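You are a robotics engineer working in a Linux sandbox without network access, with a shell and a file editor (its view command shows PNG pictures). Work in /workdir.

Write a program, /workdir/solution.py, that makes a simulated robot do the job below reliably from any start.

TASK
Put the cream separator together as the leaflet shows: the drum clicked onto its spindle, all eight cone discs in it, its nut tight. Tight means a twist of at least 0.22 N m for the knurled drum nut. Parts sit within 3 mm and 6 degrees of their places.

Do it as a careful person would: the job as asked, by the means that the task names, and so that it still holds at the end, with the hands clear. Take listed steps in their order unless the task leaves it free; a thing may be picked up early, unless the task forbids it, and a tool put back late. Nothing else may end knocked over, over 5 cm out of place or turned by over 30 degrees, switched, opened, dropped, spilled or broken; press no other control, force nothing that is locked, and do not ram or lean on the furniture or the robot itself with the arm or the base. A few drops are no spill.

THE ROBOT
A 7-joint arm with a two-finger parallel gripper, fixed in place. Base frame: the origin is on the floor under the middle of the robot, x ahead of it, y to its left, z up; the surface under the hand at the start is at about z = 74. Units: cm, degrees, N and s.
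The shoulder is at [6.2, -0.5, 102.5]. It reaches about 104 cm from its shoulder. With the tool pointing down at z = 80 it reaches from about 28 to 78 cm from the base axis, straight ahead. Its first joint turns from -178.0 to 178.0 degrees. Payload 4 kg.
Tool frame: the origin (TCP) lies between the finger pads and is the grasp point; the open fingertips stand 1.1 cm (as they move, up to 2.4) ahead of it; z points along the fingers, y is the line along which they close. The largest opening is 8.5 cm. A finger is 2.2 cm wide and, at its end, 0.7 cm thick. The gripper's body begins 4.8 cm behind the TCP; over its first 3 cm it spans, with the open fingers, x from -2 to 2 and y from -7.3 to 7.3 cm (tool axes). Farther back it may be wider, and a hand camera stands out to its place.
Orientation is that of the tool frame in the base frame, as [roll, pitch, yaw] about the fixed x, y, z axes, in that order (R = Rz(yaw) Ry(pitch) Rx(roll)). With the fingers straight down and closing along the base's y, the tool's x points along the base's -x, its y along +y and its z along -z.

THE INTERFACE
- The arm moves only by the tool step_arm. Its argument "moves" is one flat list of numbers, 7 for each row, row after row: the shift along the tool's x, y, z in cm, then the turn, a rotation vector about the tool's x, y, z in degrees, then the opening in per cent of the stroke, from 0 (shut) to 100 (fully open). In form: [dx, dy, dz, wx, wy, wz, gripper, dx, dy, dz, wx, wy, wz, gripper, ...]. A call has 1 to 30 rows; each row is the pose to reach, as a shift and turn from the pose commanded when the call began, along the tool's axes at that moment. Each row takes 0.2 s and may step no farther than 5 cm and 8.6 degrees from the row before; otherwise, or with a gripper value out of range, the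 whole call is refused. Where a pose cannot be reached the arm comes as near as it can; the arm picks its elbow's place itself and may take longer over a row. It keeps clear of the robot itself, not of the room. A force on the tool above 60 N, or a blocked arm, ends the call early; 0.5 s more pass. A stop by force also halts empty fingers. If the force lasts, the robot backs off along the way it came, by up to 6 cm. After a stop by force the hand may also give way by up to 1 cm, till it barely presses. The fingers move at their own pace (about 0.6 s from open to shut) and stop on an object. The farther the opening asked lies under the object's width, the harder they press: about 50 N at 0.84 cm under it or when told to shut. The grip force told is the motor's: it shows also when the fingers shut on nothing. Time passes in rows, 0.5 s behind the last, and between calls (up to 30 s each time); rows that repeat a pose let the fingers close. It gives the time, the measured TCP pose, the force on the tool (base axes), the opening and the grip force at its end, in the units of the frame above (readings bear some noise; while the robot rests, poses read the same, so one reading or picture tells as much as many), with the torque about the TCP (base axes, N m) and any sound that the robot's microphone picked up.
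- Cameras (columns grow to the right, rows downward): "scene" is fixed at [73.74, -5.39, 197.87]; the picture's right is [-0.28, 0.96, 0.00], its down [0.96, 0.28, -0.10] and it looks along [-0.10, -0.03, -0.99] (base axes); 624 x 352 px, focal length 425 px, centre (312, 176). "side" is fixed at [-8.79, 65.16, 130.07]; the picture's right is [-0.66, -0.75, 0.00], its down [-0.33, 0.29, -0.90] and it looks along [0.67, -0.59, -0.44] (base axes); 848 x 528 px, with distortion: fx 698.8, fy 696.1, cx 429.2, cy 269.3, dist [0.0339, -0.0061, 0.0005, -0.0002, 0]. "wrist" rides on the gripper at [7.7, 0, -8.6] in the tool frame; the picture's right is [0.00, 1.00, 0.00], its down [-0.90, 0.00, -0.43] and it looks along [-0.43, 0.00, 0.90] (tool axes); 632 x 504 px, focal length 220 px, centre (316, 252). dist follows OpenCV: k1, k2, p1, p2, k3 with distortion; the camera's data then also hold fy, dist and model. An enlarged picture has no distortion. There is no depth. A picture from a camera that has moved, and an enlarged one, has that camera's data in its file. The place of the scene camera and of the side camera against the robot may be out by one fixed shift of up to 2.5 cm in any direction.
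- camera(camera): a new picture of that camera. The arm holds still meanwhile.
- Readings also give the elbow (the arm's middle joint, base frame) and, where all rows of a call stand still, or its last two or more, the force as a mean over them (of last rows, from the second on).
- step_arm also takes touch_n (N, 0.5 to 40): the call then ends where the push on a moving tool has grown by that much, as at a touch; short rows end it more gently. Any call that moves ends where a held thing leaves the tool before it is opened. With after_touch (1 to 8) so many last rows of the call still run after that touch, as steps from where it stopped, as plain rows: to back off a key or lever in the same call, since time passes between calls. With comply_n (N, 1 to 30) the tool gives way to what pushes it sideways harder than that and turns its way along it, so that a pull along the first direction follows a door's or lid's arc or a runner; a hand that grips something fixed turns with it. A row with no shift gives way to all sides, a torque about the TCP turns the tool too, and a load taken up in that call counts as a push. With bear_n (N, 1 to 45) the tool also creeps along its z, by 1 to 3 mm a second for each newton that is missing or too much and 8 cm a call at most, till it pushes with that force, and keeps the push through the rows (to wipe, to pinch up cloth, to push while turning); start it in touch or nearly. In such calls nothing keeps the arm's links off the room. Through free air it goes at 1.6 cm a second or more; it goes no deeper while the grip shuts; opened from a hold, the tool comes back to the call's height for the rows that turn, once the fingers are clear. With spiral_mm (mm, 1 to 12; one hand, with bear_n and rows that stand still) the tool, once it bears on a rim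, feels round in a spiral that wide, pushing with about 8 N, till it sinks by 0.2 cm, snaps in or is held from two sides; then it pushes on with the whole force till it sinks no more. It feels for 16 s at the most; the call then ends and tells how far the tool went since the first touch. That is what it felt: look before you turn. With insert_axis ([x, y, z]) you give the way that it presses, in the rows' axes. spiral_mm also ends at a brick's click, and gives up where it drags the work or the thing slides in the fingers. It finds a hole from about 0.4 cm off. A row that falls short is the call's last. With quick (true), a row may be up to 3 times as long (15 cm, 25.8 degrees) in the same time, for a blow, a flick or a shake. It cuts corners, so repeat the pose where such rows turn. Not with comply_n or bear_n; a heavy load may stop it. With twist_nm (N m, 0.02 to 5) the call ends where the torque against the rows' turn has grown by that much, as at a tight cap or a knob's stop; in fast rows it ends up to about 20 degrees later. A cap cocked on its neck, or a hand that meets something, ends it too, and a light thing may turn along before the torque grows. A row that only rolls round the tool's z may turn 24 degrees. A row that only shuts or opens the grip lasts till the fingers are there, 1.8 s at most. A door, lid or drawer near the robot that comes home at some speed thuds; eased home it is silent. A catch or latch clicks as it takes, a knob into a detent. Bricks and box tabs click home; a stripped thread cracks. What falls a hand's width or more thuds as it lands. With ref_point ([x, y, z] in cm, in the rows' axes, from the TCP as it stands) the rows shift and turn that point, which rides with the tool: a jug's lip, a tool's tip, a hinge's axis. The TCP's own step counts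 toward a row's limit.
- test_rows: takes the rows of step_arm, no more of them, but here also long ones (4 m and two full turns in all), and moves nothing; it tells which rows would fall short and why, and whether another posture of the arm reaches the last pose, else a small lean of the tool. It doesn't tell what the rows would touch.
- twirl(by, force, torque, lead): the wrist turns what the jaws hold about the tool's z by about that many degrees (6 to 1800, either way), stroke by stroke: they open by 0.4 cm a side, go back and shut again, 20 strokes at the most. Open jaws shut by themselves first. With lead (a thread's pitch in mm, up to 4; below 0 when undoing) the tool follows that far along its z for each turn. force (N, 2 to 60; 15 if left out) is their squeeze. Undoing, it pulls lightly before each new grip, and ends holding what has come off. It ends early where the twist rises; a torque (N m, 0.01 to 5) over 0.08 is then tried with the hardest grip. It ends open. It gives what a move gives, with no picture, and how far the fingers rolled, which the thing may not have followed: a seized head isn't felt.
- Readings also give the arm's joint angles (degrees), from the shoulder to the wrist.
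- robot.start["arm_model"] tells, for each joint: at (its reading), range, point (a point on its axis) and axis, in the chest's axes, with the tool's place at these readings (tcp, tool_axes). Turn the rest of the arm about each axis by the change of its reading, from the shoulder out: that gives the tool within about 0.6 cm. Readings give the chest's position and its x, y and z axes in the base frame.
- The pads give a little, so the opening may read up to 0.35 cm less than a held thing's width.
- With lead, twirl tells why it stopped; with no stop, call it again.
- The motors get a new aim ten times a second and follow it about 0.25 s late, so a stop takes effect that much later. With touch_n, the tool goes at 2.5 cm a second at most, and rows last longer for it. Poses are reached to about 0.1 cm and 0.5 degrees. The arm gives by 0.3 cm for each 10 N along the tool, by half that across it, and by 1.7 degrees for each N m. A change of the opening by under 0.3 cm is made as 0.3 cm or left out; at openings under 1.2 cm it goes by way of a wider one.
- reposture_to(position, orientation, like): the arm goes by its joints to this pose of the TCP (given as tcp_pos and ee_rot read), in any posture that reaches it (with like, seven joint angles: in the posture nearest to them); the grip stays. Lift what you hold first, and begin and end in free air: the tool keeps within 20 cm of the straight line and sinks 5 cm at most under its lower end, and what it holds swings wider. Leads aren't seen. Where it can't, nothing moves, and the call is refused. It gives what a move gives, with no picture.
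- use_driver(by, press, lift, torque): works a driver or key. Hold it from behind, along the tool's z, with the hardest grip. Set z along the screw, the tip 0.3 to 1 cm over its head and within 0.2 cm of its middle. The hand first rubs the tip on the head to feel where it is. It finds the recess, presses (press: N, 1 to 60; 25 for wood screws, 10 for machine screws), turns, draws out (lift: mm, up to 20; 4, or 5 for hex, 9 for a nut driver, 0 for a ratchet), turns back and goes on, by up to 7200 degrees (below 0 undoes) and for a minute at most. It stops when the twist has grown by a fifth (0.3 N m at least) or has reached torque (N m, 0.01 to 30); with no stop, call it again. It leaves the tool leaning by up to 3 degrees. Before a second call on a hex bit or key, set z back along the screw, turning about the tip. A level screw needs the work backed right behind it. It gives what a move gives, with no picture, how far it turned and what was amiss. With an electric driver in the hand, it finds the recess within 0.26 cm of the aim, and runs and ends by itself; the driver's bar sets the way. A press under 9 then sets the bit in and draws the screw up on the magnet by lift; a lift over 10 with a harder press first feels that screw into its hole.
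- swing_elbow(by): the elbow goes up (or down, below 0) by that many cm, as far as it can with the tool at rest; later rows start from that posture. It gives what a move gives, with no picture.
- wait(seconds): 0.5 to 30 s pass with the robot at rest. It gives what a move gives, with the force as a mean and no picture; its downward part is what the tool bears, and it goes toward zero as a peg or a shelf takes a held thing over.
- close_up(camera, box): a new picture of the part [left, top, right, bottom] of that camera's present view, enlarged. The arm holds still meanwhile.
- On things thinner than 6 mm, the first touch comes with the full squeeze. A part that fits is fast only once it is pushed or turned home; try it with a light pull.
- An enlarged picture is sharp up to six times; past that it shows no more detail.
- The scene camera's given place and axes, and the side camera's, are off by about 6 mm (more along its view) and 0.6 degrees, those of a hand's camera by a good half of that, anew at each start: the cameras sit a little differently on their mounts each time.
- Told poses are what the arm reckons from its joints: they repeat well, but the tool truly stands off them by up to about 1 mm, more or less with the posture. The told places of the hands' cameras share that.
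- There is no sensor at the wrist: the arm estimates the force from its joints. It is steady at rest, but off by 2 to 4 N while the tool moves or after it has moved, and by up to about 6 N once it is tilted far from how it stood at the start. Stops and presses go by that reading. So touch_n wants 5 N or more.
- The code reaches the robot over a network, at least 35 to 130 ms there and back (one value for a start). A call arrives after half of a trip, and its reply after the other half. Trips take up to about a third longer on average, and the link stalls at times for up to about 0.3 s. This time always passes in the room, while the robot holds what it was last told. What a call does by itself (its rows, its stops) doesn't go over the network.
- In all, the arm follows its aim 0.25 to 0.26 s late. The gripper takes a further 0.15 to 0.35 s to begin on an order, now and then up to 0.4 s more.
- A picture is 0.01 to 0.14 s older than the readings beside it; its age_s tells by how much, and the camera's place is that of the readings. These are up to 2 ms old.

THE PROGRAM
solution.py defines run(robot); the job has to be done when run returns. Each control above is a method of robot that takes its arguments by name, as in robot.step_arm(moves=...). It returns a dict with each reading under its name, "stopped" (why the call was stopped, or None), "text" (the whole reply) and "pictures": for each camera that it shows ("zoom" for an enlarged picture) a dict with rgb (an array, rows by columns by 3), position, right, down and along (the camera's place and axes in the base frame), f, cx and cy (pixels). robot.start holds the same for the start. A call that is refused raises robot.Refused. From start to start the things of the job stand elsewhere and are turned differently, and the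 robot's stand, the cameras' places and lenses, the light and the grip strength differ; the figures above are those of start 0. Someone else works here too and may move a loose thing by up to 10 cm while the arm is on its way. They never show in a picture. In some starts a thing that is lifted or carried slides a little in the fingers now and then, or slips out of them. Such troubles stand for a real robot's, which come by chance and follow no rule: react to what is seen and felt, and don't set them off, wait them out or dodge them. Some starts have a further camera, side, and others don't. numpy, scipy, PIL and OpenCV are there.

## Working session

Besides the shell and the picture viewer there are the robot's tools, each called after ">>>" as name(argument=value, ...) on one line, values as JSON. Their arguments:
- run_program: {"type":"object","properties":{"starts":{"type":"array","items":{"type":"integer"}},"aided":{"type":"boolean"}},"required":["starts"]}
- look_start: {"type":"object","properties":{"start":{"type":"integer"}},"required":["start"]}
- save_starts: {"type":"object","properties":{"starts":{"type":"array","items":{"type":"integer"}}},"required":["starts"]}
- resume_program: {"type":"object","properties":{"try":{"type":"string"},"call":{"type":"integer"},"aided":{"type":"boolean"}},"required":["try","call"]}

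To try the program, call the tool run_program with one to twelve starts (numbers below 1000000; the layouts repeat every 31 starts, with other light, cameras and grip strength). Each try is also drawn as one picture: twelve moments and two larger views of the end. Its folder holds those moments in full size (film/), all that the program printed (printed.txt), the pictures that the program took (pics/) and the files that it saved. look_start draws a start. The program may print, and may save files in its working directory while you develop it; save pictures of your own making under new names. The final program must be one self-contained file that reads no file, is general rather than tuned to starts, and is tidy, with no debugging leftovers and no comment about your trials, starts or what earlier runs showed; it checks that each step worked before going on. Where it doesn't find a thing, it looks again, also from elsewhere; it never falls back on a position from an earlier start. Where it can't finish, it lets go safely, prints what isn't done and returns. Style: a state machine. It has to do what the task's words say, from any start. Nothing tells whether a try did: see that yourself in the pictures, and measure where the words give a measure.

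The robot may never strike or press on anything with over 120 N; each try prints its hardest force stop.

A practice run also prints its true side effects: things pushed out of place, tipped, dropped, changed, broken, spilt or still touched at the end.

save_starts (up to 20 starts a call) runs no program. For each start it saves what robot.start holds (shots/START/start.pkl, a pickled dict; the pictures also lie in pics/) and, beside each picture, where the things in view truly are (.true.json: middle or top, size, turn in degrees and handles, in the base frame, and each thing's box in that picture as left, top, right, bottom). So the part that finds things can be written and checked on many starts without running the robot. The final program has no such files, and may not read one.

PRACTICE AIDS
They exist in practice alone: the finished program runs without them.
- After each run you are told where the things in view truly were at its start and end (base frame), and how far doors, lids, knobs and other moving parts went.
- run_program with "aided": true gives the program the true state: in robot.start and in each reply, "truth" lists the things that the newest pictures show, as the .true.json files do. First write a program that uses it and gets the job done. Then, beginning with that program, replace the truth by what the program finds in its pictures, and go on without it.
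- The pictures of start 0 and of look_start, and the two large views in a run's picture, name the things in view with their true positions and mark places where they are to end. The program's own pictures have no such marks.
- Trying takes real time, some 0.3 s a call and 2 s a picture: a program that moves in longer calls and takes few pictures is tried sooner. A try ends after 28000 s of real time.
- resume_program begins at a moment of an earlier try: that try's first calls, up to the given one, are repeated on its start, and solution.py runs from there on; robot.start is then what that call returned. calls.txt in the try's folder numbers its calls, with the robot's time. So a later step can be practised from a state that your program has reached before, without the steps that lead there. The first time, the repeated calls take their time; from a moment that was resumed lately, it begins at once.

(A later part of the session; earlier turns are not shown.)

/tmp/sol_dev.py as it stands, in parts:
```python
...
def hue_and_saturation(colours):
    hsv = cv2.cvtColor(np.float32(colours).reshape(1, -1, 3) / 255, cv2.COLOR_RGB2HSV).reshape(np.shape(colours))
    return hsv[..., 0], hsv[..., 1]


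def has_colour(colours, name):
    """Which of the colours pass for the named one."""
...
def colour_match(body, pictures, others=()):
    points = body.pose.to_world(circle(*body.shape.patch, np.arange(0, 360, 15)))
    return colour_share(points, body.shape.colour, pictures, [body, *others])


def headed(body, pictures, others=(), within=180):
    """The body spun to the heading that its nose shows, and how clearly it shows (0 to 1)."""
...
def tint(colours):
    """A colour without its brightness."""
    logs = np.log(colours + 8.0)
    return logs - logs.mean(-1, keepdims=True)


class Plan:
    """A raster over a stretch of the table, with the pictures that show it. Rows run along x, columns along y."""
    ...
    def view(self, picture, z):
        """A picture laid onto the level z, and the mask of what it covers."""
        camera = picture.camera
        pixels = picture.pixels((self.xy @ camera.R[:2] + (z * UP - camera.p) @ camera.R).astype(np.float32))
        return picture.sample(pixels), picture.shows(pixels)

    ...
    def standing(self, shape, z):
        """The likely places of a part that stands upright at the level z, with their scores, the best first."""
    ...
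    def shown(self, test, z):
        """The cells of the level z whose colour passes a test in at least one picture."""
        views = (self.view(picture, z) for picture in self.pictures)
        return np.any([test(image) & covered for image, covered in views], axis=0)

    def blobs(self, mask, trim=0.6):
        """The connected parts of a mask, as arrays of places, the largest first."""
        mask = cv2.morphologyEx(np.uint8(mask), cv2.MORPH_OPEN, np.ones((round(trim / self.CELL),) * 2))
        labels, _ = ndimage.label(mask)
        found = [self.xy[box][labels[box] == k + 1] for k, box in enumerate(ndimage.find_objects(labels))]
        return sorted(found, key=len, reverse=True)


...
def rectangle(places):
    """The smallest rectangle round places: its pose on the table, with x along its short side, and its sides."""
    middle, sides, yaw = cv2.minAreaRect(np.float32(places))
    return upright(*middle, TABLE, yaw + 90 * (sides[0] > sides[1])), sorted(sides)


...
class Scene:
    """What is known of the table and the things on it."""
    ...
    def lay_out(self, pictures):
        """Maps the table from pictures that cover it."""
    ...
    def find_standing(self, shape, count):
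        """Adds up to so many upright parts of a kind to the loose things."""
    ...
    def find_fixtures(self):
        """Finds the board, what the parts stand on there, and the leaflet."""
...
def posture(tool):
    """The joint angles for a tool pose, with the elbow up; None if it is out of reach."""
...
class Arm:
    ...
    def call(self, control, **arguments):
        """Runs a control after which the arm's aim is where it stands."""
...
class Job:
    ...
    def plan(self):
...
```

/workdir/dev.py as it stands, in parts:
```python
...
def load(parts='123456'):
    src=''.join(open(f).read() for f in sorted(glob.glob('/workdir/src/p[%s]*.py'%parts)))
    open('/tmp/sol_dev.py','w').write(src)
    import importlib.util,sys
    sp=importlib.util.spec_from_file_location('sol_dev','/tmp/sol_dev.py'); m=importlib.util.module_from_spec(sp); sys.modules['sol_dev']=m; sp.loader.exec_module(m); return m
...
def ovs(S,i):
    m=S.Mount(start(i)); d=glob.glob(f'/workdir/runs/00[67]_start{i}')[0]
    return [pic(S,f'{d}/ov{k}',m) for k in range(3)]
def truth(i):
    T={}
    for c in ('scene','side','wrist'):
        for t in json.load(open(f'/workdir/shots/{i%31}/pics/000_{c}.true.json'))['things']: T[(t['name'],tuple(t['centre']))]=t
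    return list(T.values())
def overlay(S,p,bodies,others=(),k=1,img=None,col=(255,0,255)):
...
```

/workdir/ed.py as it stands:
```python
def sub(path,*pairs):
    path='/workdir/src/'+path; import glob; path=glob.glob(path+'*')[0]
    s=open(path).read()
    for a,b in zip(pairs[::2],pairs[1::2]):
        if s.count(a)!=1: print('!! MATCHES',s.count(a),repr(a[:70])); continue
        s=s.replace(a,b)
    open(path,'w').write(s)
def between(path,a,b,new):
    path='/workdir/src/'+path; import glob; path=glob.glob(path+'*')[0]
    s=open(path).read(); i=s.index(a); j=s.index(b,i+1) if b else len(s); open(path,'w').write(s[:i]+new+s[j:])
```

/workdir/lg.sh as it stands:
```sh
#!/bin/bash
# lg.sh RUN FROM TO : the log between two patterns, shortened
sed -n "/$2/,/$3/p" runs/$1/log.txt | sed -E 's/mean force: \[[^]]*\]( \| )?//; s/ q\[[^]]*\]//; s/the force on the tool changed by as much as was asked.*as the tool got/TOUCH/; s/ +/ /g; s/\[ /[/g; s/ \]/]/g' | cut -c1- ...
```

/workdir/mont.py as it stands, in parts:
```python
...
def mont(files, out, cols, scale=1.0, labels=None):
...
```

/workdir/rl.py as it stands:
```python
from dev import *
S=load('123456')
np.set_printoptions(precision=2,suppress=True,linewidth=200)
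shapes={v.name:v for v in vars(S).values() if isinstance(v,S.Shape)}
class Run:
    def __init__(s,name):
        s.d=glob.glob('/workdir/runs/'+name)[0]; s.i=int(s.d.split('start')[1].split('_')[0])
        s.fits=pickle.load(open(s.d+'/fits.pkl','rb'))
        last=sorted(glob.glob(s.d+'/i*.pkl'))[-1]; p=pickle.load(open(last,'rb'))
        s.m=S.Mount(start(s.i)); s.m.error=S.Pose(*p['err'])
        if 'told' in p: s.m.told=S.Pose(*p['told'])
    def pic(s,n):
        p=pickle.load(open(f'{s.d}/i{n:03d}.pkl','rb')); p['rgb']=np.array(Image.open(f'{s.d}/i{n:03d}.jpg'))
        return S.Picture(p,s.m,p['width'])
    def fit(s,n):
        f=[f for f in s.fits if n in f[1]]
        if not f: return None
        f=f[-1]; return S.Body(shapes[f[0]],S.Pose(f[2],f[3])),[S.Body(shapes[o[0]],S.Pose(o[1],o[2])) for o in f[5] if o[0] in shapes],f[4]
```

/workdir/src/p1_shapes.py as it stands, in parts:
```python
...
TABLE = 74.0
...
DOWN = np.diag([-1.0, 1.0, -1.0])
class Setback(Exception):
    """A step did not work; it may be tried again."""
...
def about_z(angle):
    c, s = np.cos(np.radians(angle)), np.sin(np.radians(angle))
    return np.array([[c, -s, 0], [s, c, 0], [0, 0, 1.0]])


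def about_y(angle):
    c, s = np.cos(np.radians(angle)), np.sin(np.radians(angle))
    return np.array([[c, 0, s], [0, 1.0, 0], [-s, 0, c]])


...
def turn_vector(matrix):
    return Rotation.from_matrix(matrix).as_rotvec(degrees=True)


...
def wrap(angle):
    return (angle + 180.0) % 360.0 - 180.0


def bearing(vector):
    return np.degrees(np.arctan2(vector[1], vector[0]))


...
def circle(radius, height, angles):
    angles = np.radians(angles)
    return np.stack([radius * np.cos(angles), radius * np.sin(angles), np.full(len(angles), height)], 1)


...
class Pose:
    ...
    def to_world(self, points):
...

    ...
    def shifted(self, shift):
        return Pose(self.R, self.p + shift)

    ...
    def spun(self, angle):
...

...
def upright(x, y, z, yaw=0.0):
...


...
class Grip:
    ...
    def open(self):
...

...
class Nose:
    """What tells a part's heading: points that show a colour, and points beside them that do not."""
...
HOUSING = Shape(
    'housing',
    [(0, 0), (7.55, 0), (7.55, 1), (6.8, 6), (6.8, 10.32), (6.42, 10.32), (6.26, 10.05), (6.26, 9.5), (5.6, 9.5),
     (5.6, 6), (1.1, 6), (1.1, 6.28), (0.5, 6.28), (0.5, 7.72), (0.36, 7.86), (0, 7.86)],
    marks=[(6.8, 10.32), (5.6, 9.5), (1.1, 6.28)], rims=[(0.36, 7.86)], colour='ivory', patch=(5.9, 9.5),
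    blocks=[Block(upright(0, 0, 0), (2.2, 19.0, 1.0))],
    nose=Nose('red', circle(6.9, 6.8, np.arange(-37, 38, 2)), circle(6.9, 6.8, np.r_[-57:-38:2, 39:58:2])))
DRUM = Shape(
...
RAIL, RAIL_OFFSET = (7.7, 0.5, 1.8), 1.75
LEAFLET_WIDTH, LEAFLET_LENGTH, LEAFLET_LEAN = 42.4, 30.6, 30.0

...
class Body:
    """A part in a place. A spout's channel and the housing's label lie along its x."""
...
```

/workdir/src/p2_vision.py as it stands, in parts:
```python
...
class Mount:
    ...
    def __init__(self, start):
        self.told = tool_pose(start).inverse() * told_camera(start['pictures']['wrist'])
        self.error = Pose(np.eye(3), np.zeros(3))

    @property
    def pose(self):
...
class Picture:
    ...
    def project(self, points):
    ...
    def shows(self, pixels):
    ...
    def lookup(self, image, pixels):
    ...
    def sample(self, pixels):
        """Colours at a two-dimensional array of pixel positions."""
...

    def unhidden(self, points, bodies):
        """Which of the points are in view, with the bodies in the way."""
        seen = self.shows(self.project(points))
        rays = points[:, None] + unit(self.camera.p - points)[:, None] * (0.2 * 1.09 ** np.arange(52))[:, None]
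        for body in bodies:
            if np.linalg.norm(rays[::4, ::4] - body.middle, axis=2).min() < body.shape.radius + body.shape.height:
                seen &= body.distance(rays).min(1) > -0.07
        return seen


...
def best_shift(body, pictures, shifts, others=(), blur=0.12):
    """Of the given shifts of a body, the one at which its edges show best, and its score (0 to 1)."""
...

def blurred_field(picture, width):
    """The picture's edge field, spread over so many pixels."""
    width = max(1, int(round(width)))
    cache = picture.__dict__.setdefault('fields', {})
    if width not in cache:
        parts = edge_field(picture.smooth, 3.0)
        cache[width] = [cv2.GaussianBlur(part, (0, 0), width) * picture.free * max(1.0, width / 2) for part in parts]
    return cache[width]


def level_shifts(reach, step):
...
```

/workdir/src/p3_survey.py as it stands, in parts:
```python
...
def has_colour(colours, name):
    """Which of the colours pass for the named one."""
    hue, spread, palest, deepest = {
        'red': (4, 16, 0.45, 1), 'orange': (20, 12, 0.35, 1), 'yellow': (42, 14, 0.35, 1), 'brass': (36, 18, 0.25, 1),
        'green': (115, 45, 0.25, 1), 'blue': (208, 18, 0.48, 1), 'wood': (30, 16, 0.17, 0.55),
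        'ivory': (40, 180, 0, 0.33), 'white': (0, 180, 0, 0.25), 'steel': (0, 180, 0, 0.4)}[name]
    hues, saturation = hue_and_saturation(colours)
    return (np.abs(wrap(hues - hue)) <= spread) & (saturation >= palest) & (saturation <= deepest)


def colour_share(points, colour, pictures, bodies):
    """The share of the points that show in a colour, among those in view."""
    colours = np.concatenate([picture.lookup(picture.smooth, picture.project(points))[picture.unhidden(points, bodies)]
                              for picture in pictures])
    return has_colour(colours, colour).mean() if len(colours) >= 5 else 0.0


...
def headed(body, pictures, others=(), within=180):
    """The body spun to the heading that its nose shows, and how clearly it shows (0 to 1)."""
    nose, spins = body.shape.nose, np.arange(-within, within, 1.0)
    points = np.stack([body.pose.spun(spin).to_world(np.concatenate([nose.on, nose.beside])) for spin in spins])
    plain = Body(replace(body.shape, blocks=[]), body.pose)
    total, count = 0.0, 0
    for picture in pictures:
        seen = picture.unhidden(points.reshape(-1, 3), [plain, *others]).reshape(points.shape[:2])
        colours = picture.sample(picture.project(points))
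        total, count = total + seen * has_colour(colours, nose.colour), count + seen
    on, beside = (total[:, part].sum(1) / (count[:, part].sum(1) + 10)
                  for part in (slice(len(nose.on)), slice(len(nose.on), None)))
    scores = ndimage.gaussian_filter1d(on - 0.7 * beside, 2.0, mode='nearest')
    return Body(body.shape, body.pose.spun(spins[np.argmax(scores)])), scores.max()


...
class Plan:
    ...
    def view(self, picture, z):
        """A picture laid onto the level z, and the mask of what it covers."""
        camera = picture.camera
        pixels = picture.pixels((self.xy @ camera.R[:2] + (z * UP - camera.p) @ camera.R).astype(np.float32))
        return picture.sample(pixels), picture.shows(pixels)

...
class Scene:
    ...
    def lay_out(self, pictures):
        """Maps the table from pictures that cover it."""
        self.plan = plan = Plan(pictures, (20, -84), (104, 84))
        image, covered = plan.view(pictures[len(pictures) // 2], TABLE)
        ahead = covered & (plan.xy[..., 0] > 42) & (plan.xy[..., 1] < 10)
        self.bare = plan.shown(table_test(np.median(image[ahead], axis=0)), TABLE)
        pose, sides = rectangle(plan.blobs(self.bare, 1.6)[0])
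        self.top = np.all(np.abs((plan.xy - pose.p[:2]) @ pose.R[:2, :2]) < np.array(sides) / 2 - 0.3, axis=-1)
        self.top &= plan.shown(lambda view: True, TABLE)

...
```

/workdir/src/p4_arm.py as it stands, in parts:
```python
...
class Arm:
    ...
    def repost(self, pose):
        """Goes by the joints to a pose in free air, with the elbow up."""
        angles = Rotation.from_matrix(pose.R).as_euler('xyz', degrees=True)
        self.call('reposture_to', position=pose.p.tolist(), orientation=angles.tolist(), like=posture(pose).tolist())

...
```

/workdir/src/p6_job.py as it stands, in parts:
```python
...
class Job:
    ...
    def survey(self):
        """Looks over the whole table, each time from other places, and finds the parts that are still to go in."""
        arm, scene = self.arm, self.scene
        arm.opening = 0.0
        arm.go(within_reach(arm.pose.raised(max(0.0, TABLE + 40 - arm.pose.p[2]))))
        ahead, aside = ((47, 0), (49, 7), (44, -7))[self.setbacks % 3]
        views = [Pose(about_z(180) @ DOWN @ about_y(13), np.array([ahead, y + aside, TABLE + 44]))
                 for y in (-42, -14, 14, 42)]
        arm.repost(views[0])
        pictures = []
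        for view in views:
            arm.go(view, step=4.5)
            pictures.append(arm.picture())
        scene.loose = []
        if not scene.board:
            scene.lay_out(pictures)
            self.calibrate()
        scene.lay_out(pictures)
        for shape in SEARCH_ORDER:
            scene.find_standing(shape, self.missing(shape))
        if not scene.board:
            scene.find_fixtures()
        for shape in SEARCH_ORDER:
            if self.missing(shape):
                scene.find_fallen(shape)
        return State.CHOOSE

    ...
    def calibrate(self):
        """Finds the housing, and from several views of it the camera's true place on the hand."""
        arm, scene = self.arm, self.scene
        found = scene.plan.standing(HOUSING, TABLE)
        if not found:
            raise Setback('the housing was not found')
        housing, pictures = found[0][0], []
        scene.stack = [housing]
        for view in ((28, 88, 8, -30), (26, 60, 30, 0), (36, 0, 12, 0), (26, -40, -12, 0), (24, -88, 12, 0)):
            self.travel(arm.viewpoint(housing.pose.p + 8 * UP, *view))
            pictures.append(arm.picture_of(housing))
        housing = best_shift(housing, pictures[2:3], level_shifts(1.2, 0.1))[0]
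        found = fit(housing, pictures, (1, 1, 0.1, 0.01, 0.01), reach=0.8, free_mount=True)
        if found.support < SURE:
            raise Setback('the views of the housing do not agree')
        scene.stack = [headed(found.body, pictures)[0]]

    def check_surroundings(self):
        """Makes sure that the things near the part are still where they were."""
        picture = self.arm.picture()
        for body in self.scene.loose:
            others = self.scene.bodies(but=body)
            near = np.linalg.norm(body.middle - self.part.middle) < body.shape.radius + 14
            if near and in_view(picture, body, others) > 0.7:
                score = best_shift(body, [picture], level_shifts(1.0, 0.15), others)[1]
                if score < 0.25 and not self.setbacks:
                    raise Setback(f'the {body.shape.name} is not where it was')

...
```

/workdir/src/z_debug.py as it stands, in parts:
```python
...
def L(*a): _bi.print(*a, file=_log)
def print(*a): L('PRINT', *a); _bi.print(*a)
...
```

```bash
cd /workdir && ./lg.sh 012_start8 "^RELEASE rubber" "^CHOOSE" ; ./lg.sh 012_start8 "^SET drum nut" "^NOTHING" | grep -v "^ c.*step_.* e\[.* 0\.[0-9] F" ; echo; echo S2; W=200 ./lg.sh 012_start2 "^SURVEY" "^NOTHING" | head -40; echo S14;  grep -v "^  c" runs/012_start14/log.txt | cut -c1-200
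```

```text
RELEASE rubber ring (c61)
 c62 t135 step_2 p[58.75 -1.1 12.42] e[-0.03 -0.01 0.06] 0.2 F[-1 -1 2] w1.48/0 
 c63 t137 step_7 p[58.77 -1.07 22.61] e[0. 0.03 0.01] 0.2 F[-1 0 1] w1.48/0 
CHECK rubber ring (c63)
 fit rubber ring i[21] sup 1.00 n94 p[58.27 2.04 8.54] rel[-0.06 -0.11 8.48] moved[0.04 -0.01 -0.22] tilt 0.4
CHOOSE cone disc (c64)
SET drum nut (c303)
 fit drum nut i[92] sup 1.00 n75 p[58.28 2.06 20.48] rel[-0.05 -0.08 20.42] moved[-0.11 -0.03 0.07] tilt 0.1
 held [0.12 0.02 -0.03] 0.5
FASTEN drum nut (c309)
STOP None [-0.01, -0.54, 0.07]
 c310 t624 twirl {'by': 1800, 'force': 20, 'torque': 0.35, 'lead': 1.75} p[58.44 2.16 20.85] F[-1 1 0] w5.68/0 fingers rolled: 920.0 | strokes: 6
STOP None [0.03, -0.16, -0.02]
 c311 t686 twirl {'by': 1800, 'force': 20, 'torque': 0.35, 'lead': 1.75} p[58.38 2.16 20.59] F[-1 0 1] w5.68/0 fingers rolled: 720.0 | strokes: 5
STOP the twist at the wrist rose to the torque asked for [0.22, -0.16, -0.09]
 c312 t708 twirl {'by': 1800, 'force': 20, 'torque': 0.35, 'lead': 1.75} p[58.41 2.15 20.6] F[-2 -1 -2] w5.68/0 fingers rolled: 11.0 | strokes: 2 | stopped: the twist at the wrist rose to the torque asked for
RELEASE drum nut (c312)
CHECK drum nut (c314)
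 fit drum nut i[93] sup 1.00 n87 p[58.32 2.12 17.91] rel[-0.02 -0.02 17.84] moved[-0.12 0.08 -0.16] tilt 0.5
CHOOSE milk spout (c315)
 fit milk spout i[94, 95] sup 1.00 n434 p[76.15 -2.05 0.02] rel[17.81 -4.19 -0.05] moved[-0.05 0.05 0.02] tilt 0.1
 colour 0.69
 headed milk spout -67.0 score 0.56
PLAN milk spout (c319)
 plan final=True side 300 lean 0 r-6 | [58.33 2.14 83.56] side 300 drop 0.0 rise 11.3 cost 0.3 0.9 cpu 0.8
APPROACH milk spout (c319)
 near milk spout i96 0.88
 fit milk spout i[97] sup 0.98 n227 p[76.13 -2.07 0.06] rel[17.8 -4.21 -0.] moved[-0.02 0.08 0.04] tilt 0.3
 colour 0.71
 fit milk spout i[97, 98] sup 0.97 n434 p[76.12 -2.05 0.08] rel[17.79 -4.19 0.02] moved[-0.01 0.02 0.02] tilt 0.4
 colour 0.69
GRASP milk spout (c325)
 fit milk spout i[99] sup 0.96 n203 p[75.78 -1.94 5.9] rel[17.45 -4.08 5.84] moved[-0.25 0.15 -0.06] tilt 2.0
 held [-0.01 -0.27 0.18] 1.6
CARRY milk spout (c331)
SET milk spout (c334)
 fit milk spout i[100] sup 0.97 n202 p[58.38 2.15 20.79] rel[0.04 0. 20.73] moved[0.02 0.03 -0.03] tilt 0.6
 held [0.01 -0.37 0.23] 2.3
RELEASE milk spout (c338)
CHECK milk spout (c340)
 fit milk spout i[101, 102] sup 1.00 n434 p[58.24 2.23 9.53] rel[-0.09 0.08 9.47] moved[-0.09 0.08 -0.03] tilt 0.6
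 colour 0.27
PRINT check: the milk spout is not where it should be
RECOVER milk spout (c344)
SURVEY milk spout (c346)
 c348 t776 repos p[49.01 -35.03 43.98] F[0 3 0] w0.00/39 
PRINT survey: the arm did not get to its place
RECOVER milk spout (c360)
SURVEY milk spout (c362)

S2
SURVEY drum base (c0)
 c1 t1 step_3 p[44.9 12.16 40.] e[0.01 0. 0.] 0.4 F[1 0 -4] w0.00/29 
 c2 t7 repos p[46.95 -42.03 44.] F[0 -2 0] w0.00/29 
 c3 t8 step_1 p[47.06 -41.97 44.05] e[0.06 0.03 0.05] 0.3 F[0 -1 -1] w0.00/29 
 c5 t10 step_7 p[47.07 -14.13 43.85] e[0.07 -0.13 -0.15] 0.3 F[0 -2 -2] w0.00/30 
 c7 t12 step_7 p[46.94 14.08 43.93] e[-0.06 0.08 -0.07] 0.4 F[2 -1 -2] w0.00/29 
 c9 t14 step_7 p[46.83 41.97 43.93] e[-0.17 -0.03 -0.07] 0.2 F[0 -1 0] w0.00/29 
 c11 t23 step_30 p[48.14 -6.37 22.4] e[-0.01 0.12 -0.1] 0.3 F[2 -1 -2] w0.00/29 
 c12 t24 step_1 p[48.14 -6.38 22.41] e[-0.01 0.11 -0.09] 0.3 F[2 -1 -2] w0.00/30 
 c14 t27 step_14 p[56.84 -11.66 21.28] e[-0.03 -0.02 -0.05] 0.2 F[2 -2 -2] w0.00/29 
 c16 t31 step_17 p[56.86 -2.57 33.86] e[-0.01 0.04 -0.03] 0.2 F[2 0 -2] w0.00/29 
 c18 t35 step_16 p[63.48 -3.68 24.82] e[-0.07 0.08 -0.03] 0.3 F[0 0 -1] w0.00/30 
 c20 t39 step_15 p[62.86 2.71 21.87] e[0.07 -0.03 -0.02] 0.2 F[-1 -1 -2] w0.00/29 
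 fit housing i[5, 6, 7, 8, 9] sup 0.48 n1030 p[62.98 -2.62 -0.01] rel[0.38 0.38 -0.01] moved[0.28 -0.02 -0.01] tilt 0.0
PRINT survey: the views of the housing do not agree
RECOVER drum base (c21)
 c22 t45 step_10 {'touch_n': 15} p[62.86 2.72 36.] e[0. 0.01 0.] 0.1 F[2 -3 -1] w0.00/29 
SURVEY drum base (c22)
 c23 t46 step_2 p[62.84 2.75 40.02] e[-0.02 0.03 0.02] 0.1 F[1 -2 -1] w0.00/30 
 c24 t54 repos p[49.01 -34.97 43.97] F[2 -2 -4] w0.00/29 
 c25 t55 step_1 p[48.99 -35.1 43.99] e[-0.01 -0.1 -0.01] 0.3 F[2 -3 -4] w0.00/29 
 c27 t57 step_7 p[48.98 -7.03 43.96] e[-0.02 -0.03 -0.04] 0.3 F[0 -3 -2] w0.00/29 
 c29 t59 step_7 p[48.91 21.05 43.94] e[-0.09 0.05 -0.06] 0.4 F[2 -2 -1] w0.00/30 
 c31 t62 step_7 p[48.91 45.08 43.81] e[-0.09 -3.92 -0.19] 0.3 F[1 -1 -2] w0.00/29 out of reach, approached as far as the arm can: row 7 (row 7: joint 4, 6 at its end (1 is at the shoulder); short by 3
 c32 t63 step_1 p[48.93 45.04 43.86] e[0.02 -0.04 0.05] 0.1 F[1 -1 -3] w0.00/29 
 c33 t64 step_1 p[48.93 45.04 43.86] e[-0.07 -3.96 -0.14] 0.2 F[1 -1 -3] w0.00/29 out of reach, approached as far as the arm can: row 1 (row 1: joint 4, 6 at its end (1 is at the shoulder); short by 3
 c34 t64 step_1 p[48.93 45.04 43.85] e[0. 0. -0.01] 0.0 F[1 -1 -2] w0.00/29 
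 c35 t66 step_1 p[48.93 45.04 43.86] e[-0.07 -3.96 -0.14] 0.2 F[1 -1 -2] w0.00/29 out of reach, approached as far as the arm can: row 1 (row 1: joint 4, 6 at its end (1 is at the shoulder); short by 4
 c36 t66 step_1 p[48.93 45.04 43.86] e[0. 0. 0.] 0.0 F[1 -1 -3] w0.00/29 
PRINT survey: the arm did not get to its place
RECOVER drum base (c36)
 c37 t69 step_2 {'touch_n': 15} p[47.12 42.96 43.8] e[-0.08 0.09 -0.06] 0.1 F[0 -2 -1] w0.00/30 
SURVEY drum base (c37)
 c38 t70 step_1 p[47.03 43.07 43.82] e[-0.08 0.12 0.02] 0.1 F[0 -2 -1] w0.00/30 
S14
SURVEY drum base (c0)
  fit housing i[5, 6, 7, 8, 9] sup 0.98 n1032 p[58.49 12.2  -0.01] rel[-0.11 -0.2  -0.01] moved[ 0.09 -0.2  -0.01] tilt 0.0
  headed housing -180.0 score 0.00
  headed milk spout -36.0 score 0.45
  headed cream spout 85.0 score 0.73
PRINT survey: the board with the discs was not found
RECOVER drum base (c21)
SURVEY drum base (c22)
PRINT survey: the arm did not get to its place
RECOVER drum base (c36)
SURVEY drum base (c37)
```

```bash
cd /workdir && python3 - <<'EOF'
from rl import *
ims=[];L=[]
for name,ns in (('012_start2',(5,6,7,9)),('012_start14',(2,3,5,6)),('012_start8',(5,21,101,102))):
    R=Run(name)
    for n in ns:
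        p=R.pic(n); f=R.fit(n)
        ims.append(overlay(S,p,[f[0]],f[1]) if f and name=='012_start2' else p.rgb); L.append(f'{name} {n}')
mont(ims,'v/a.png',4,.65,L)
EOF
```

```text
(no output)
```

View /workdir/v/a.png

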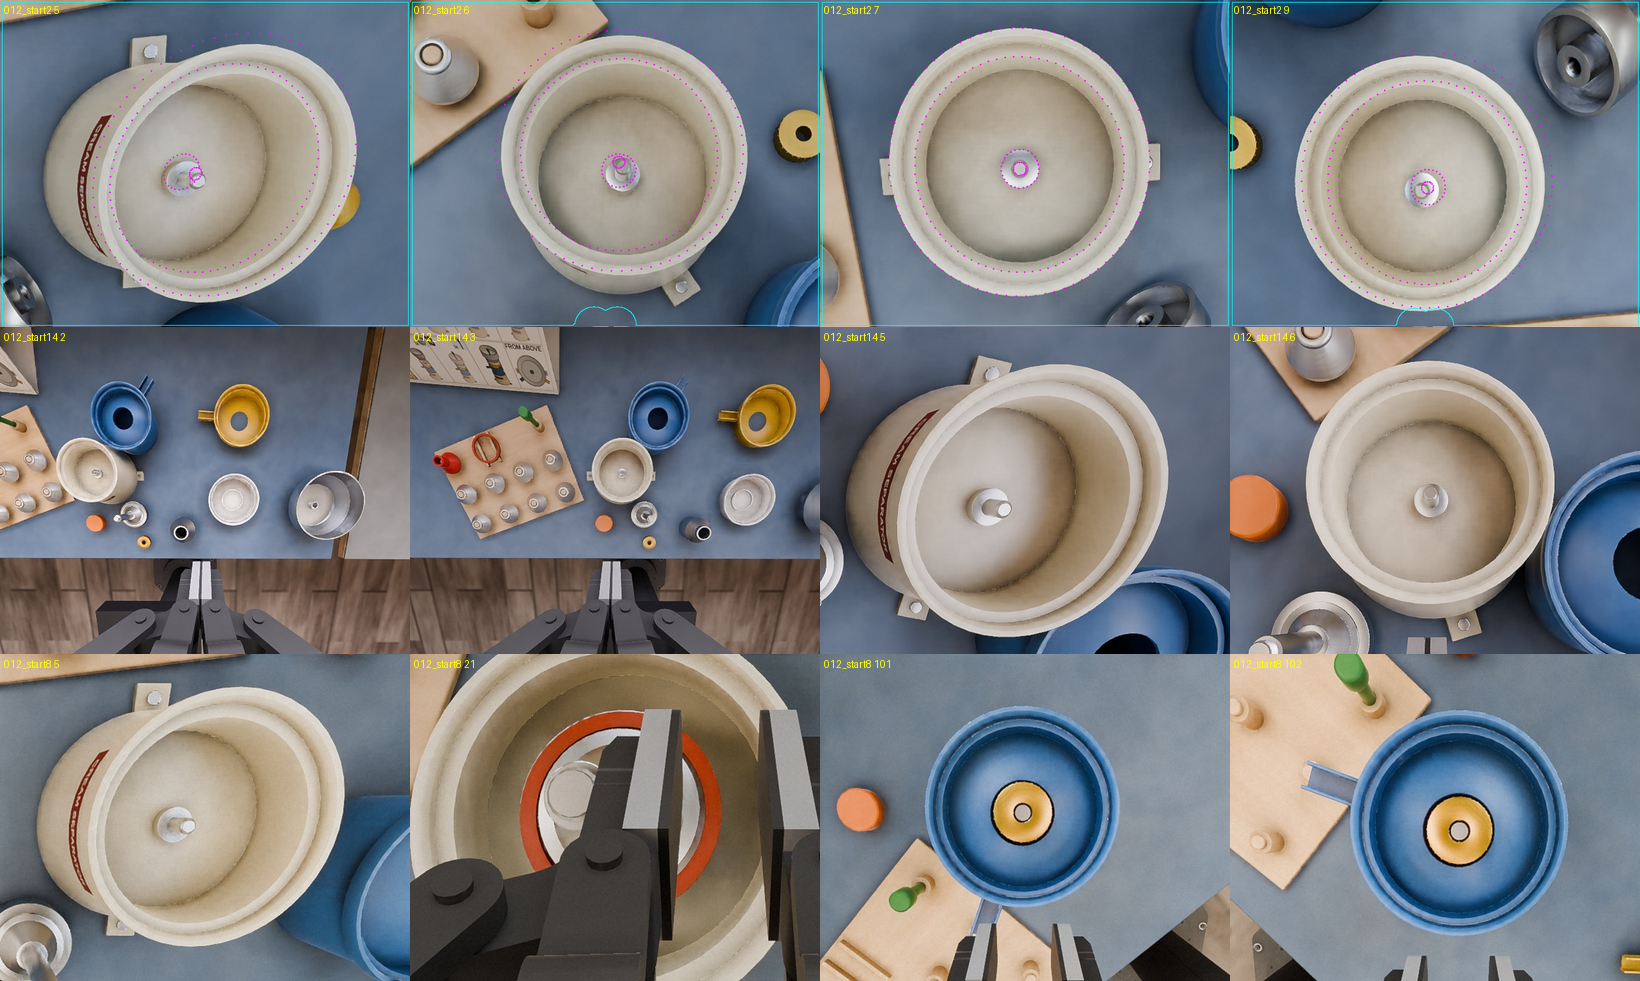

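```bash
cd /workdir && cat > t9.py <<'EOF'
from rl import *
def med(pts,ps,bodies):
    c=np.concatenate([p.lookup(p.smooth,p.project(pts))[p.unhidden(pts,bodies)] for p in ps]); return np.median(c,0)
rows={}
for i in range(15):
    if i<14: ps=ovs(S,i)
    else: R=Run('012_start14'); ps=[R.pic(n) for n in (1,2,3,4)]
    sc=S.Scene(); sc.lay_out(ps)
    H=sc.plan.standing(S.HOUSING,74)[0][0]
    H=S.fit(H,ps,(1,1,.1,.01,.01),reach=.8,free_mount=True).body; H.pose=H.pose.spun(180)
    img,cov=sc.plan.view(ps[len(ps)//2],74); table=np.median(img[cov&sc.bare&sc.top],0)
    A=np.arange(0,360,10); d={'table':table,'rim':med(H.pose.to_world(S.circle(6.6,10.32,A)),ps,[])}
    T={t['name']:np.array(t['centre']) for t in truth(i)}
    for n,sh in (('rubber ring',S.RING),('necked disc',S.NECKED),('float',S.FLOAT),('milk spout',S.MILK),('cream spout',S.CREAM),('float chamber',S.CHAMBER)):
        b=S.Body(sh,S.upright(*(T[n]-sh.height/2*S.UP))); d[n]=med(b.pose.to_world(S.circle(*sh.patch,A)),ps,[b])
    D=np.array([t['centre'] for t in truth(i) if t['name']=='cone disc']); m=D.mean(0)
    near=D[np.argsort(np.linalg.norm(D-m,axis=1))]; d['wood']=med(np.array([[*m[:2],74.8]])+S.circle(.5,0,A),ps,[])
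    rows[i]=d
pickle.dump(rows,open('/tmp/cols.pkl','wb'))
EOF
python3 t9.py; cat > t10.py <<'EOF'
from rl import *
rows=pickle.load(open('/tmp/cols.pkl','rb')); names=list(rows[0])
for ref in (None,'table','rim'):
    print(ref)
    nom=np.exp(np.mean([S.tint(r[ref or 'rim']) for r in rows.values()],0)); print(' nominal',nom)
    for n in names:
        C=np.array([r[n]*(1 if ref is None else nom/np.exp(S.tint(r[ref]))) for r in rows.values()]); h,s=S.hue_and_saturation(np.minimum(C,255)); h=S.wrap(h-h[0])+h[0]
        print('  %-14s hue %4.0f..%4.0f  sat %.2f..%.2f'%(n,h.min(),h.max(),s.min(),s.max()))
print([ (i,r['table'].astype(int).tolist(),r['rim'].astype(int).tolist()) for i,r in rows.items()])
EOF
python3 t10.py
```

```text
None
 nominal [1.04 1.   0.96]
  table          hue  208.. 222  sat 0.14..0.31
  rim            hue   22..  66  sat 0.04..0.13
  rubber ring    hue   12..  25  sat 0.39..0.74
  necked disc    hue    7..  13  sat 0.82..0.96
  float          hue   18..  23  sat 0.37..0.68
  milk spout     hue  206.. 215  sat 0.48..0.74
  cream spout    hue   33..  41  sat 0.45..0.76
  float chamber  hue  -44.. 143  sat 0.00..0.12
  wood           hue   26..  34  sat 0.17..0.30
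table
 nominal [0.89 1.   1.13]
  table          hue  212.. 213  sat 0.22..0.23
  rim            hue   25..  54  sat 0.01..0.14
  rubber ring    hue   13..  24  sat 0.46..0.76
  necked disc    hue    7..  13  sat 0.80..0.97
  float          hue   17..  23  sat 0.35..0.67
  milk spout     hue  207.. 215  sat 0.52..0.76
  cream spout    hue   31..  40  sat 0.42..0.78
  float chamber  hue  -71..  36  sat 0.00..0.11
  wood           hue   25..  32  sat 0.14..0.29
rim
 nominal [1.04 1.   0.96]
  table          hue  210.. 216  sat 0.17..0.29
  rim            hue   33..  34  sat 0.07..0.08
  rubber ring    hue   13..  25  sat 0.41..0.75
  necked disc    hue    7..  12  sat 0.81..0.96
  float          hue   19..  23  sat 0.39..0.67
  milk spout     hue  207.. 215  sat 0.51..0.75
  cream spout    hue   32..  40  sat 0.45..0.76
  float chamber  hue   18..  29  sat 0.03..0.08
  wood           hue   28..  30  sat 0.19..0.27
[(0, [133, 147, 162], [228, 223, 213]), (1, [102, 124, 144], [222, 223, 214]), (2, [91, 109, 131], [193, 190, 183]), (3, [100, 110, 123], [208, 199, 191]), (4, [106, 116, 125], [227, 214, 198]), (5, [104, 112, 123], [215, 201, 187]), (6, [125, 145, 169], [242, 238, 230]), (7, [99, 111, 125], [197, 187, 176]), (8, [121, 134, 145], [220, 211, 198]), (9, [96, 113, 132], [197, 193, 185]), (10, [102, 117, 136], [215, 210, 207]), (11, [100, 114, 135], [214, 205, 198]), (12, [117, 132, 146], [209, 208, 201]), (13, [127, 133, 148], [230, 214, 202]), (14, [86, 99, 120], [210, 203, 197])]
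```

```bash
cd /workdir && cat > t11.py <<'EOF'
from rl import *
for name in ('012_start14','012_start8','012_start2'):
    R=Run(name); p=R.pic(5); H=R.fit(5)[0]; H.pose=H.pose.spun(180-S.bearing(H.pose.R[:,0]))
    for z in (5.6,6,6.4,6.8,7.2,7.6,8):
        c=p.lookup(p.smooth,p.project(H.pose.to_world(S.circle(6.85,z,np.arange(-35,36,2))))); h,s=S.hue_and_saturation(c)
        print(name,z,np.median(c,0),'%.0f %.2f'%(np.median(S.wrap(h)),np.median(s)),S.has_colour(c,'red').mean().round(2))
R=Run('012_start14'); ps=[R.pic(n) for n in (1,2,3,4)]
sc=S.Scene(); sc.lay_out(ps); sc.stack=[R.fit(5)[0]]
for sh in S.SEARCH_ORDER: sc.find_standing(sh,8 if sh is S.DISC else 1)
print([(b.shape.name,b.pose.p) for b in sc.loose])
w=sc.plan.shown(lambda im:S.has_colour(im,'wood'),74.8)
im=np.dstack([w,sc.bare,sc.top]).astype(np.uint8)*200; Image.fromarray(im).save('v/a.png')
EOF
python3 t11.py
```

```text
012_start14 5.6 [142.56 125.42 104.89] 32 0.25 0.0
012_start14 6 [142.57 125.22 105.15] 31 0.26 0.0
012_start14 6.4 [141.47 119.42 102.98] 26 0.27 0.0
012_start14 6.8 [74.36 39.79 29.11] 15 0.61 0.86
012_start14 7.2 [88.61 50.6  41.77] 12 0.53 0.86
012_start14 7.6 [111.29  83.84  71.68] 14 0.38 0.42
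012_start14 8 [67.9  31.12 21.04] 13 0.67 1.0
012_start8 5.6 [185.89 169.57 146.  ] 36 0.21 0.0
012_start8 6 [186.71 169.97 146.86] 35 0.21 0.0
012_start8 6.4 [188.15 164.13 140.91] 28 0.25 0.0
012_start8 6.8 [126.13  79.4   60.6 ] 17 0.53 0.81
012_start8 7.2 [127.54  72.6   53.69] 15 0.58 0.92
012_start8 7.6 [165.54 124.32 102.31] 19 0.39 0.44
012_start8 8 [109.86  54.76  37.63] 15 0.65 0.97
012_start2 5.6 [163.14 157.28 143.46] 42 0.11 0.0
012_start2 6 [162.95 157.47 143.97] 42 0.11 0.0
012_start2 6.4 [163.35 158.16 144.39] 42 0.11 0.0
012_start2 6.8 [163.34 157.87 144.39] 42 0.11 0.0
012_start2 7.2 [163.25 155.99 143.45] 36 0.12 0.08
012_start2 7.6 [129.96  99.36  89.7 ] 17 0.30 0.31
012_start2 8 [109.96  78.73  68.55] 14 0.38 0.31
[('milk tank', array([ 50.6, -44.6,  74. ])), ('milk spout', array([70. ,  4.2, 74. ])), ('cream spout', array([ 72. , -23.2,  74. ])), ('float chamber', array([ 52.2, -21.8,  74. ])), ('float', array([45.6, 17. , 74. ])), ('cone disc', array([54. , 27.4, 76. ])), ('drum hood', array([44.2, -8.2, 74. ])), ('drum nut', array([39.8,  3.8, 74. ]))]
```

View /workdir/v/a.png

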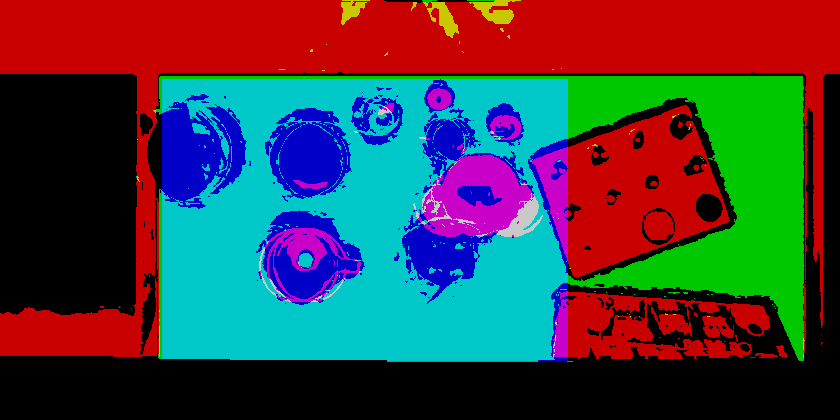

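```bash
cd /workdir && cat > t11.py <<'EOF'
from rl import *
for name in ('012_start14','012_start8'):
    R=Run(name); ps=[R.pic(n) for n in range(5,10)]; H=R.fit(5)[0]
    for p in ps:
        b,s=S.headed(H,[p]); pts=H.pose.spun(180).to_world(S.HOUSING.nose.on); print(name,round(S.bearing(b.pose.R[:,0])),round(s,2),p.unhidden(pts,[H]).mean().round(2), end=' | ')
    print()
for i in range(15):
    if i<14: ps=ovs(S,i)
    else: R=Run('012_start14'); ps=[R.pic(n) for n in (1,2,3,4)]
    sc=S.Scene(); sc.lay_out(ps); B=sc.plan.blobs(sc.bare,1.6)
    print(i,[(int(len(b)*.04),np.round(S.rectangle(b)[1]).tolist(),np.round(b.mean(0)).tolist()) for b in B[:3]])
EOF
python3 t11.py; grep headed runs/012_start8/log.txt | head -3
```

```text
012_start14 -180 0.0 1.0 | 012_start14 -180 0.0 0.03 | 012_start14 -180 0.0 0.0 | 012_start14 -180 0.0 0.0 | 012_start14 -180 0.0 0.0 | 
012_start8 -180 0.0 1.0 | 012_start8 -180 0.0 0.34 | 012_start8 -180 0.0 0.0 | 012_start8 -180 0.0 0.0 | 012_start8 -180 0.0 0.0 | 
0 [(3774, [54.0, 128.0], [63.0, -1.0]), (119, [11.0, 16.0], [42.0, 71.0]), (63, [5.0, 18.0], [43.0, -74.0])]
1 [(3669, [54.0, 128.0], [65.0, 3.0]), (134, [8.0, 24.0], [38.0, -55.0]), (5, [2.0, 3.0], [75.0, -35.0])]
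2 [(4025, [54.0, 128.0], [68.0, 0.0]), (23, [3.0, 7.0], [22.0, 0.0]), (8, [2.0, 4.0], [52.0, -31.0])]
3 [(4578, [63.0, 129.0], [63.0, 10.0]), (8, [2.0, 3.0], [56.0, -40.0]), (5, [2.0, 3.0], [55.0, 24.0])]
4 [(4795, [69.0, 129.0], [62.0, -4.0]), (15, [2.0, 8.0], [25.0, 33.0]), (15, [2.0, 9.0], [25.0, 42.0])]
5 [(3880, [59.0, 129.0], [69.0, 4.0]), (152, [10.0, 26.0], [38.0, -49.0]), (33, [4.0, 13.0], [36.0, -25.0])]
6 [(4165, [63.0, 129.0], [66.0, 7.0]), (270, [23.0, 30.0], [39.0, -44.0]), (19, [4.0, 5.0], [23.0, 1.0])]
7 [(4106, [64.0, 129.0], [61.0, -1.0]), (14, [3.0, 5.0], [59.0, -46.0]), (5, [2.0, 2.0], [73.0, -24.0])]
8 [(3864, [58.0, 128.0], [67.0, 2.0]), (110, [9.0, 24.0], [38.0, -49.0]), (7, [2.0, 3.0], [76.0, -5.0])]
9 [(4626, [63.0, 130.0], [61.0, -3.0]), (6, [2.0, 3.0], [46.0, -54.0]), (5, [2.0, 2.0], [68.0, -30.0])]
10 [(3726, [53.0, 130.0], [69.0, 11.0]), (21, [5.0, 6.0], [24.0, 1.0]), (17, [3.0, 6.0], [59.0, 17.0])]
11 [(4929, [69.0, 129.0], [60.0, 5.0]), (22, [3.0, 8.0], [46.0, -45.0]), (14, [4.0, 5.0], [34.0, -15.0])]
12 [(4251, [63.0, 129.0], [62.0, -0.0]), (9, [2.0, 4.0], [39.0, -13.0]), (7, [3.0, 3.0], [60.0, -1.0])]
13 [(4603, [64.0, 129.0], [62.0, -5.0]), (78, [7.0, 14.0], [33.0, -65.0]), (44, [6.0, 11.0], [34.0, -53.0])]
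14 [(2655, [57.0, 82.0], [70.0, -15.0]), (1456, [56.0, 71.0], [54.0, 53.0]), (14, [3.0, 6.0], [24.0, 6.0])]
  headed housing -180.0 score 0.00
  headed milk spout -68.0 score 0.61
  headed cream spout 135.0 score 0.74
```

```bash
cd /workdir && cat > e1.py <<'EOF'
from ed import *
sub('p1',"""    nose=Nose('red', circle(6.9, 6.8, np.arange(-37, 38, 2)), circle(6.9, 6.8, np.r_[-57:-38:2, 39:58:2])))""",
"""    nose=Nose('red', *(np.concatenate([circle(6.85, z, angles) for z in (6.9, 7.3, 7.7, 8.1)])
                       for angles in (np.arange(-37, 38, 2), np.r_[-57:-38:2, 39:58:2]))))""",
"LEAFLET_WIDTH, LEAFLET_LENGTH","TABLE_WIDTH = 130.0\nLEAFLET_WIDTH, LEAFLET_LENGTH")
sub('p3',"""        pose, sides = rectangle(plan.blobs(self.bare, 1.6)[0])
""","""        places, *others = plan.blobs(self.bare, 1.6)
        for blob in others:
            joined = np.concatenate([places, blob])
            if len(blob) * Plan.CELL ** 2 > 350 and rectangle(joined)[1][1] < TABLE_WIDTH + 4:
                places = joined
        pose, sides = rectangle(places)
""")
sub('p2',"""        self.error = Pose(np.eye(3), np.zeros(3))
""","""        self.error = Pose(np.eye(3), np.zeros(3))
        self.gains = np.ones(3, np.float32)     # what takes the cast out of its colours
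""",
'''    def unhidden(self''','''    def colours(self, pixels):
        return self.sample(pixels) * self.mount.gains

    def unhidden(self''')
sub('p3',"""    colours = np.concatenate([picture.lookup(picture.smooth, picture.project(points))[picture.unhidden(points, bodies)]
                              for picture in pictures])
    return has_colour(colours, colour).mean() if len(colours) >= 5 else 0.0
""","""    colours = colours_at(points, pictures, bodies)
    return has_colour(colours, colour).mean() if len(colours) >= 5 else 0.0
""",
'''def colour_share(points''','''def colours_at(points, pictures, bodies):
    """The colours of those points that are in view."""
    return np.concatenate([picture.colours(picture.project(points[None]))[0, picture.unhidden(points, bodies)]
                           for picture in pictures])


def colour_share(points''',
"colours = picture.sample(picture.project(points))","colours = picture.colours(picture.project(points))",
"return picture.sample(pixels), picture.shows(pixels)","return picture.colours(pixels), picture.shows(pixels)",
"""        'red': (4, 16, 0.45, 1), 'orange': (20, 12, 0.35, 1), 'yellow': (42, 14, 0.35, 1), 'brass': (36, 18, 0.25, 1),
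        'green': (115, 45, 0.25, 1), 'blue': (208, 18, 0.48, 1), 'wood': (30, 16, 0.17, 0.55),""",
"""        'red': (7, 16, 0.42, 1), 'orange': (20, 12, 0.32, 1), 'yellow': (40, 14, 0.35, 1), 'brass': (36, 18, 0.25, 1),
        'green': (115, 45, 0.25, 1), 'blue': (210, 18, 0.42, 1), 'wood': (29, 14, 0.15, 0.55),""")
between('p6',"        housing = best_shift(housing, pictures[2:3]","    def check_surroundings",'''        found = fit(line_up(housing, pictures), pictures, (1, 1, 0.1, 0.01, 0.01), reach=0.4, free_mount=True)
        if found.support < 0.75:
            raise Setback('the views of the housing do not agree')
        rim = colours_at(found.body.pose.to_world(circle(6.6, HOUSING.height, np.arange(0, 360, 10))), pictures, [])
        arm.mount.gains *= IVORY / np.exp(tint(np.median(rim, axis=0)))
        housing, score = headed(found.body, pictures[:2])
        if score < 0.25:
            raise Setback('the label of the housing was not made out')
        scene.stack = [housing]

''')
sub('p2','''def blurred_field(''','''def line_up(body, pictures):
    """Shifts a body, and the camera on the tool, so that several pictures roughly agree on its place."""
    mount, rows, shifts = pictures[0].mount, [], []
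    for picture in pictures:
        camera = picture.camera
        sight = body.middle - camera.p
        across = camera.R[:2, :2] - np.outer(sight[:2], camera.R[2, :2]) / sight[2]
        rows.append(np.c_[np.eye(2), -across])
        shifts.append((best_shift(body, [picture], level_shifts(2.0, 0.1))[0].pose.p - body.pose.p)[:2])
    solution = np.linalg.lstsq(np.concatenate(rows), np.concatenate(shifts), rcond=None)[0]
    mount.error = mount.error * upright(*solution[2:], 0)
    return Body(body.shape, body.pose.shifted([*solution[:2], 0]))


def blurred_field(''')
sub('p1',"TABLE_WIDTH = 130.0\n","TABLE_WIDTH = 130.0\nIVORY = np.array([1.04, 1.0, 0.96])     # the housing's colour, without its brightness\n")
sub('p6',"""        ahead, aside = ((47, 0), (49, 7), (44, -7))[self.setbacks % 3]
        views = [Pose(about_z(180) @ DOWN @ about_y(13), np.array([ahead, y + aside, TABLE + 44]))
                 for y in (-42, -14, 14, 42)]
""","""        ahead, height, count = ((47, 44, 4), (48, 41, 5), (43, 43, 6))[self.setbacks % 3]
        views = [Pose(about_z(180) @ DOWN @ about_y(13), np.array([ahead, y, TABLE + height]))
                 for y in np.linspace(-42, 42, count)]
""")
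sub('p4',"        self.call('reposture_to', position","        if posture(pose) is None:\n            raise Setback('a place is out of reach')\n        self.call('reposture_to', position")
EOF
python3 e1.py; cat > t11.py <<'EOF'
from rl import *
for a,h in ((47,44),(48,41),(43,43)): print([S.posture(S.Pose(S.about_z(180)@S.DOWN@S.about_y(13),np.array([a,y,74+h]))) for y in (-42,0,42)])
for name in ('012_start14','012_start8','012_start2'):
    R=Run(name); R.m.error=S.Pose(np.eye(3),np.zeros(3)); ps=[R.pic(n) for n in range(5,10)]; ov=[R.pic(n) for n in range(1,5)]
    sc=S.Scene(); sc.lay_out(ov); H=sc.plan.standing(S.HOUSING,74)[0][0]
    H1=S.line_up(H,ps); e=R.m.error.p.copy(); f=S.fit(H1,ps,(1,1,.1,.01,.01),reach=.4,free_mount=True)
    rim=S.colours_at(f.body.pose.to_world(S.circle(6.6,10.32,np.arange(0,360,10))),ps,[]); R.m.gains*=S.IVORY/np.exp(S.tint(np.median(rim,0)))
    b,s=S.headed(f.body,ps[:2]); print(name,H.pose.p,H1.pose.p,f.body.pose.p,e,R.m.error.p,S.turn_vector(R.m.error.R),round(f.support,2),R.m.gains,S.bearing(b.pose.R[:,0]),round(s,2))
    sc.stack=[b]; sc.lay_out(ov)
    for sh in S.SEARCH_ORDER: sc.find_standing(sh,8 if sh is S.DISC else 1)
    sc.find_fixtures(); print(len(sc.loose), [b.shape.name for b in sc.loose if b.shape is not S.DISC], S.bearing(sc.board.pose.R[:,0]), sc.board.size, len(sc.fixtures))
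R=Run('012_start8'); b=R.fit(101)[0]; print(S.colour_match(b,[R.pic(101),R.pic(102)]))
EOF
python3 t11.py
```

```text
[array([-50.98,  36.19,   0.  ,  32.  , -10.35, 103.32,  47.84]), array([ 0.  ,  3.81,  0.  , 79.52, -0.  , 83.66, -0.  ]), array([ 50.98,  36.19,   0.  ,  32.  ,  10.35, 103.32, -47.84])]
[array([-50.16,  35.37,   0.  ,  39.28, -10.02,  96.83,  48.23]), array([ 0.  ,  4.9 ,  0.  , 83.81, -0.  , 78.29, -0.  ]), array([ 50.16,  35.37,   0.  ,  39.28,  10.02,  96.83, -48.23])]
[array([-54.43,  30.42,   0.  ,  44.18, -10.64,  97.62,  52.29]), array([ 0.  , -1.78,  0.  , 87.08, -0.  , 81.7 , -0.  ]), array([ 54.43,  30.42,   0.  ,  44.18,  10.64,  97.62, -52.29])]
012_start14 [58.6 12.4 74. ] [58.52 12.24 74.  ] [58.49 12.2  73.99] [ 0.17 -0.07  0.  ] [ 0.26 -0.29  0.29] [-0.3  -0.15 -0.01] 0.98 [1.01 1.   0.99] -179.99999999995165 0.76
18 ['milk tank', 'milk spout', 'cream spout', 'float chamber', 'float', 'necked disc', 'rubber ring', 'plug', 'drum hood', 'drum nut'] 19.98309898376465 (25.374420166015625, 33.47373580932617, 0.8) 14
012_start8 [58.4  2.  74. ] [58.17  2.16 74.  ] [58.33  2.14 74.06] [-0.05  0.16  0.  ] [ 0.    0.32 -0.77] [-0.07 -0.33 -0.23] 0.99 [1. 1. 1.] 179.00000000000384 0.62
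18 ['milk tank', 'milk spout', 'cream spout', 'float chamber', 'float', 'necked disc', 'rubber ring', 'plug', 'drum hood', 'drum nut'] 6.0724334716796875 (25.52829360961914, 34.22389602661133, 0.8) 14
012_start2 [62.6 -3.  74. ] [63.22 -2.78 74.  ] [63.31 -2.76 74.02] [ 0.28 -0.58  0.  ] [ 0.2  -0.38 -0.67] [ 0.17 -0.21 -0.  ] 0.98 [1.02 0.99 0.98] 176.00000000010436 0.43
18 ['milk tank', 'milk spout', 'cream spout', 'float chamber', 'float', 'necked disc', 'rubber ring', 'plug', 'drum hood', 'drum nut'] 4.289169788360596 (25.164323806762695, 34.39839553833008, 0.8) 14
0.6875
```

```bash
cd /workdir && cat > t11.py <<'EOF'
from rl import *
ims=[]
for name in ('012_start14','012_start8','012_start2'):
    R=Run(name); R.m.error=S.Pose(np.eye(3),np.zeros(3)); ps=[R.pic(n) for n in range(5,10)]; ov=[R.pic(n) for n in range(1,5)]
    sc=S.Scene(); sc.lay_out(ov); H=sc.plan.standing(S.HOUSING,74)[0][0]
    H=S.fit(S.line_up(H,ps),ps,(1,1,.1,.01,.01),reach=.4,free_mount=True).body; H.pose=H.pose.spun(180)
    az,z=np.meshgrid(np.arange(-60,60,.2),np.arange(9.5,5.5,-.025)); P=np.stack([6.82*np.cos(np.radians(az)),6.82*np.sin(np.radians(az)),z],-1)
    a=ps[0].sample(ps[0].project(H.pose.to_world(P))).astype(np.uint8); a[:,[115,300,485]]=(0,255,0)
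    row=[a]
    for s in (-1,1):
        x,y=np.meshgrid(np.arange(-2,2,.025),s*np.arange(6.5,10.5,.025)); P=np.stack([x,y,0*x+.5],-1)
        for p in ps[:3]:
            b=p.sample(p.project(H.pose.to_world(P))).astype(np.uint8); b[:,[36,80,124]]=(0,255,0); row.append(b)
    ims.append(np.hstack(row))
Image.fromarray(np.vstack(ims)).save('v/a.png')
EOF
python3 t11.py
```

```text
(no output)
```

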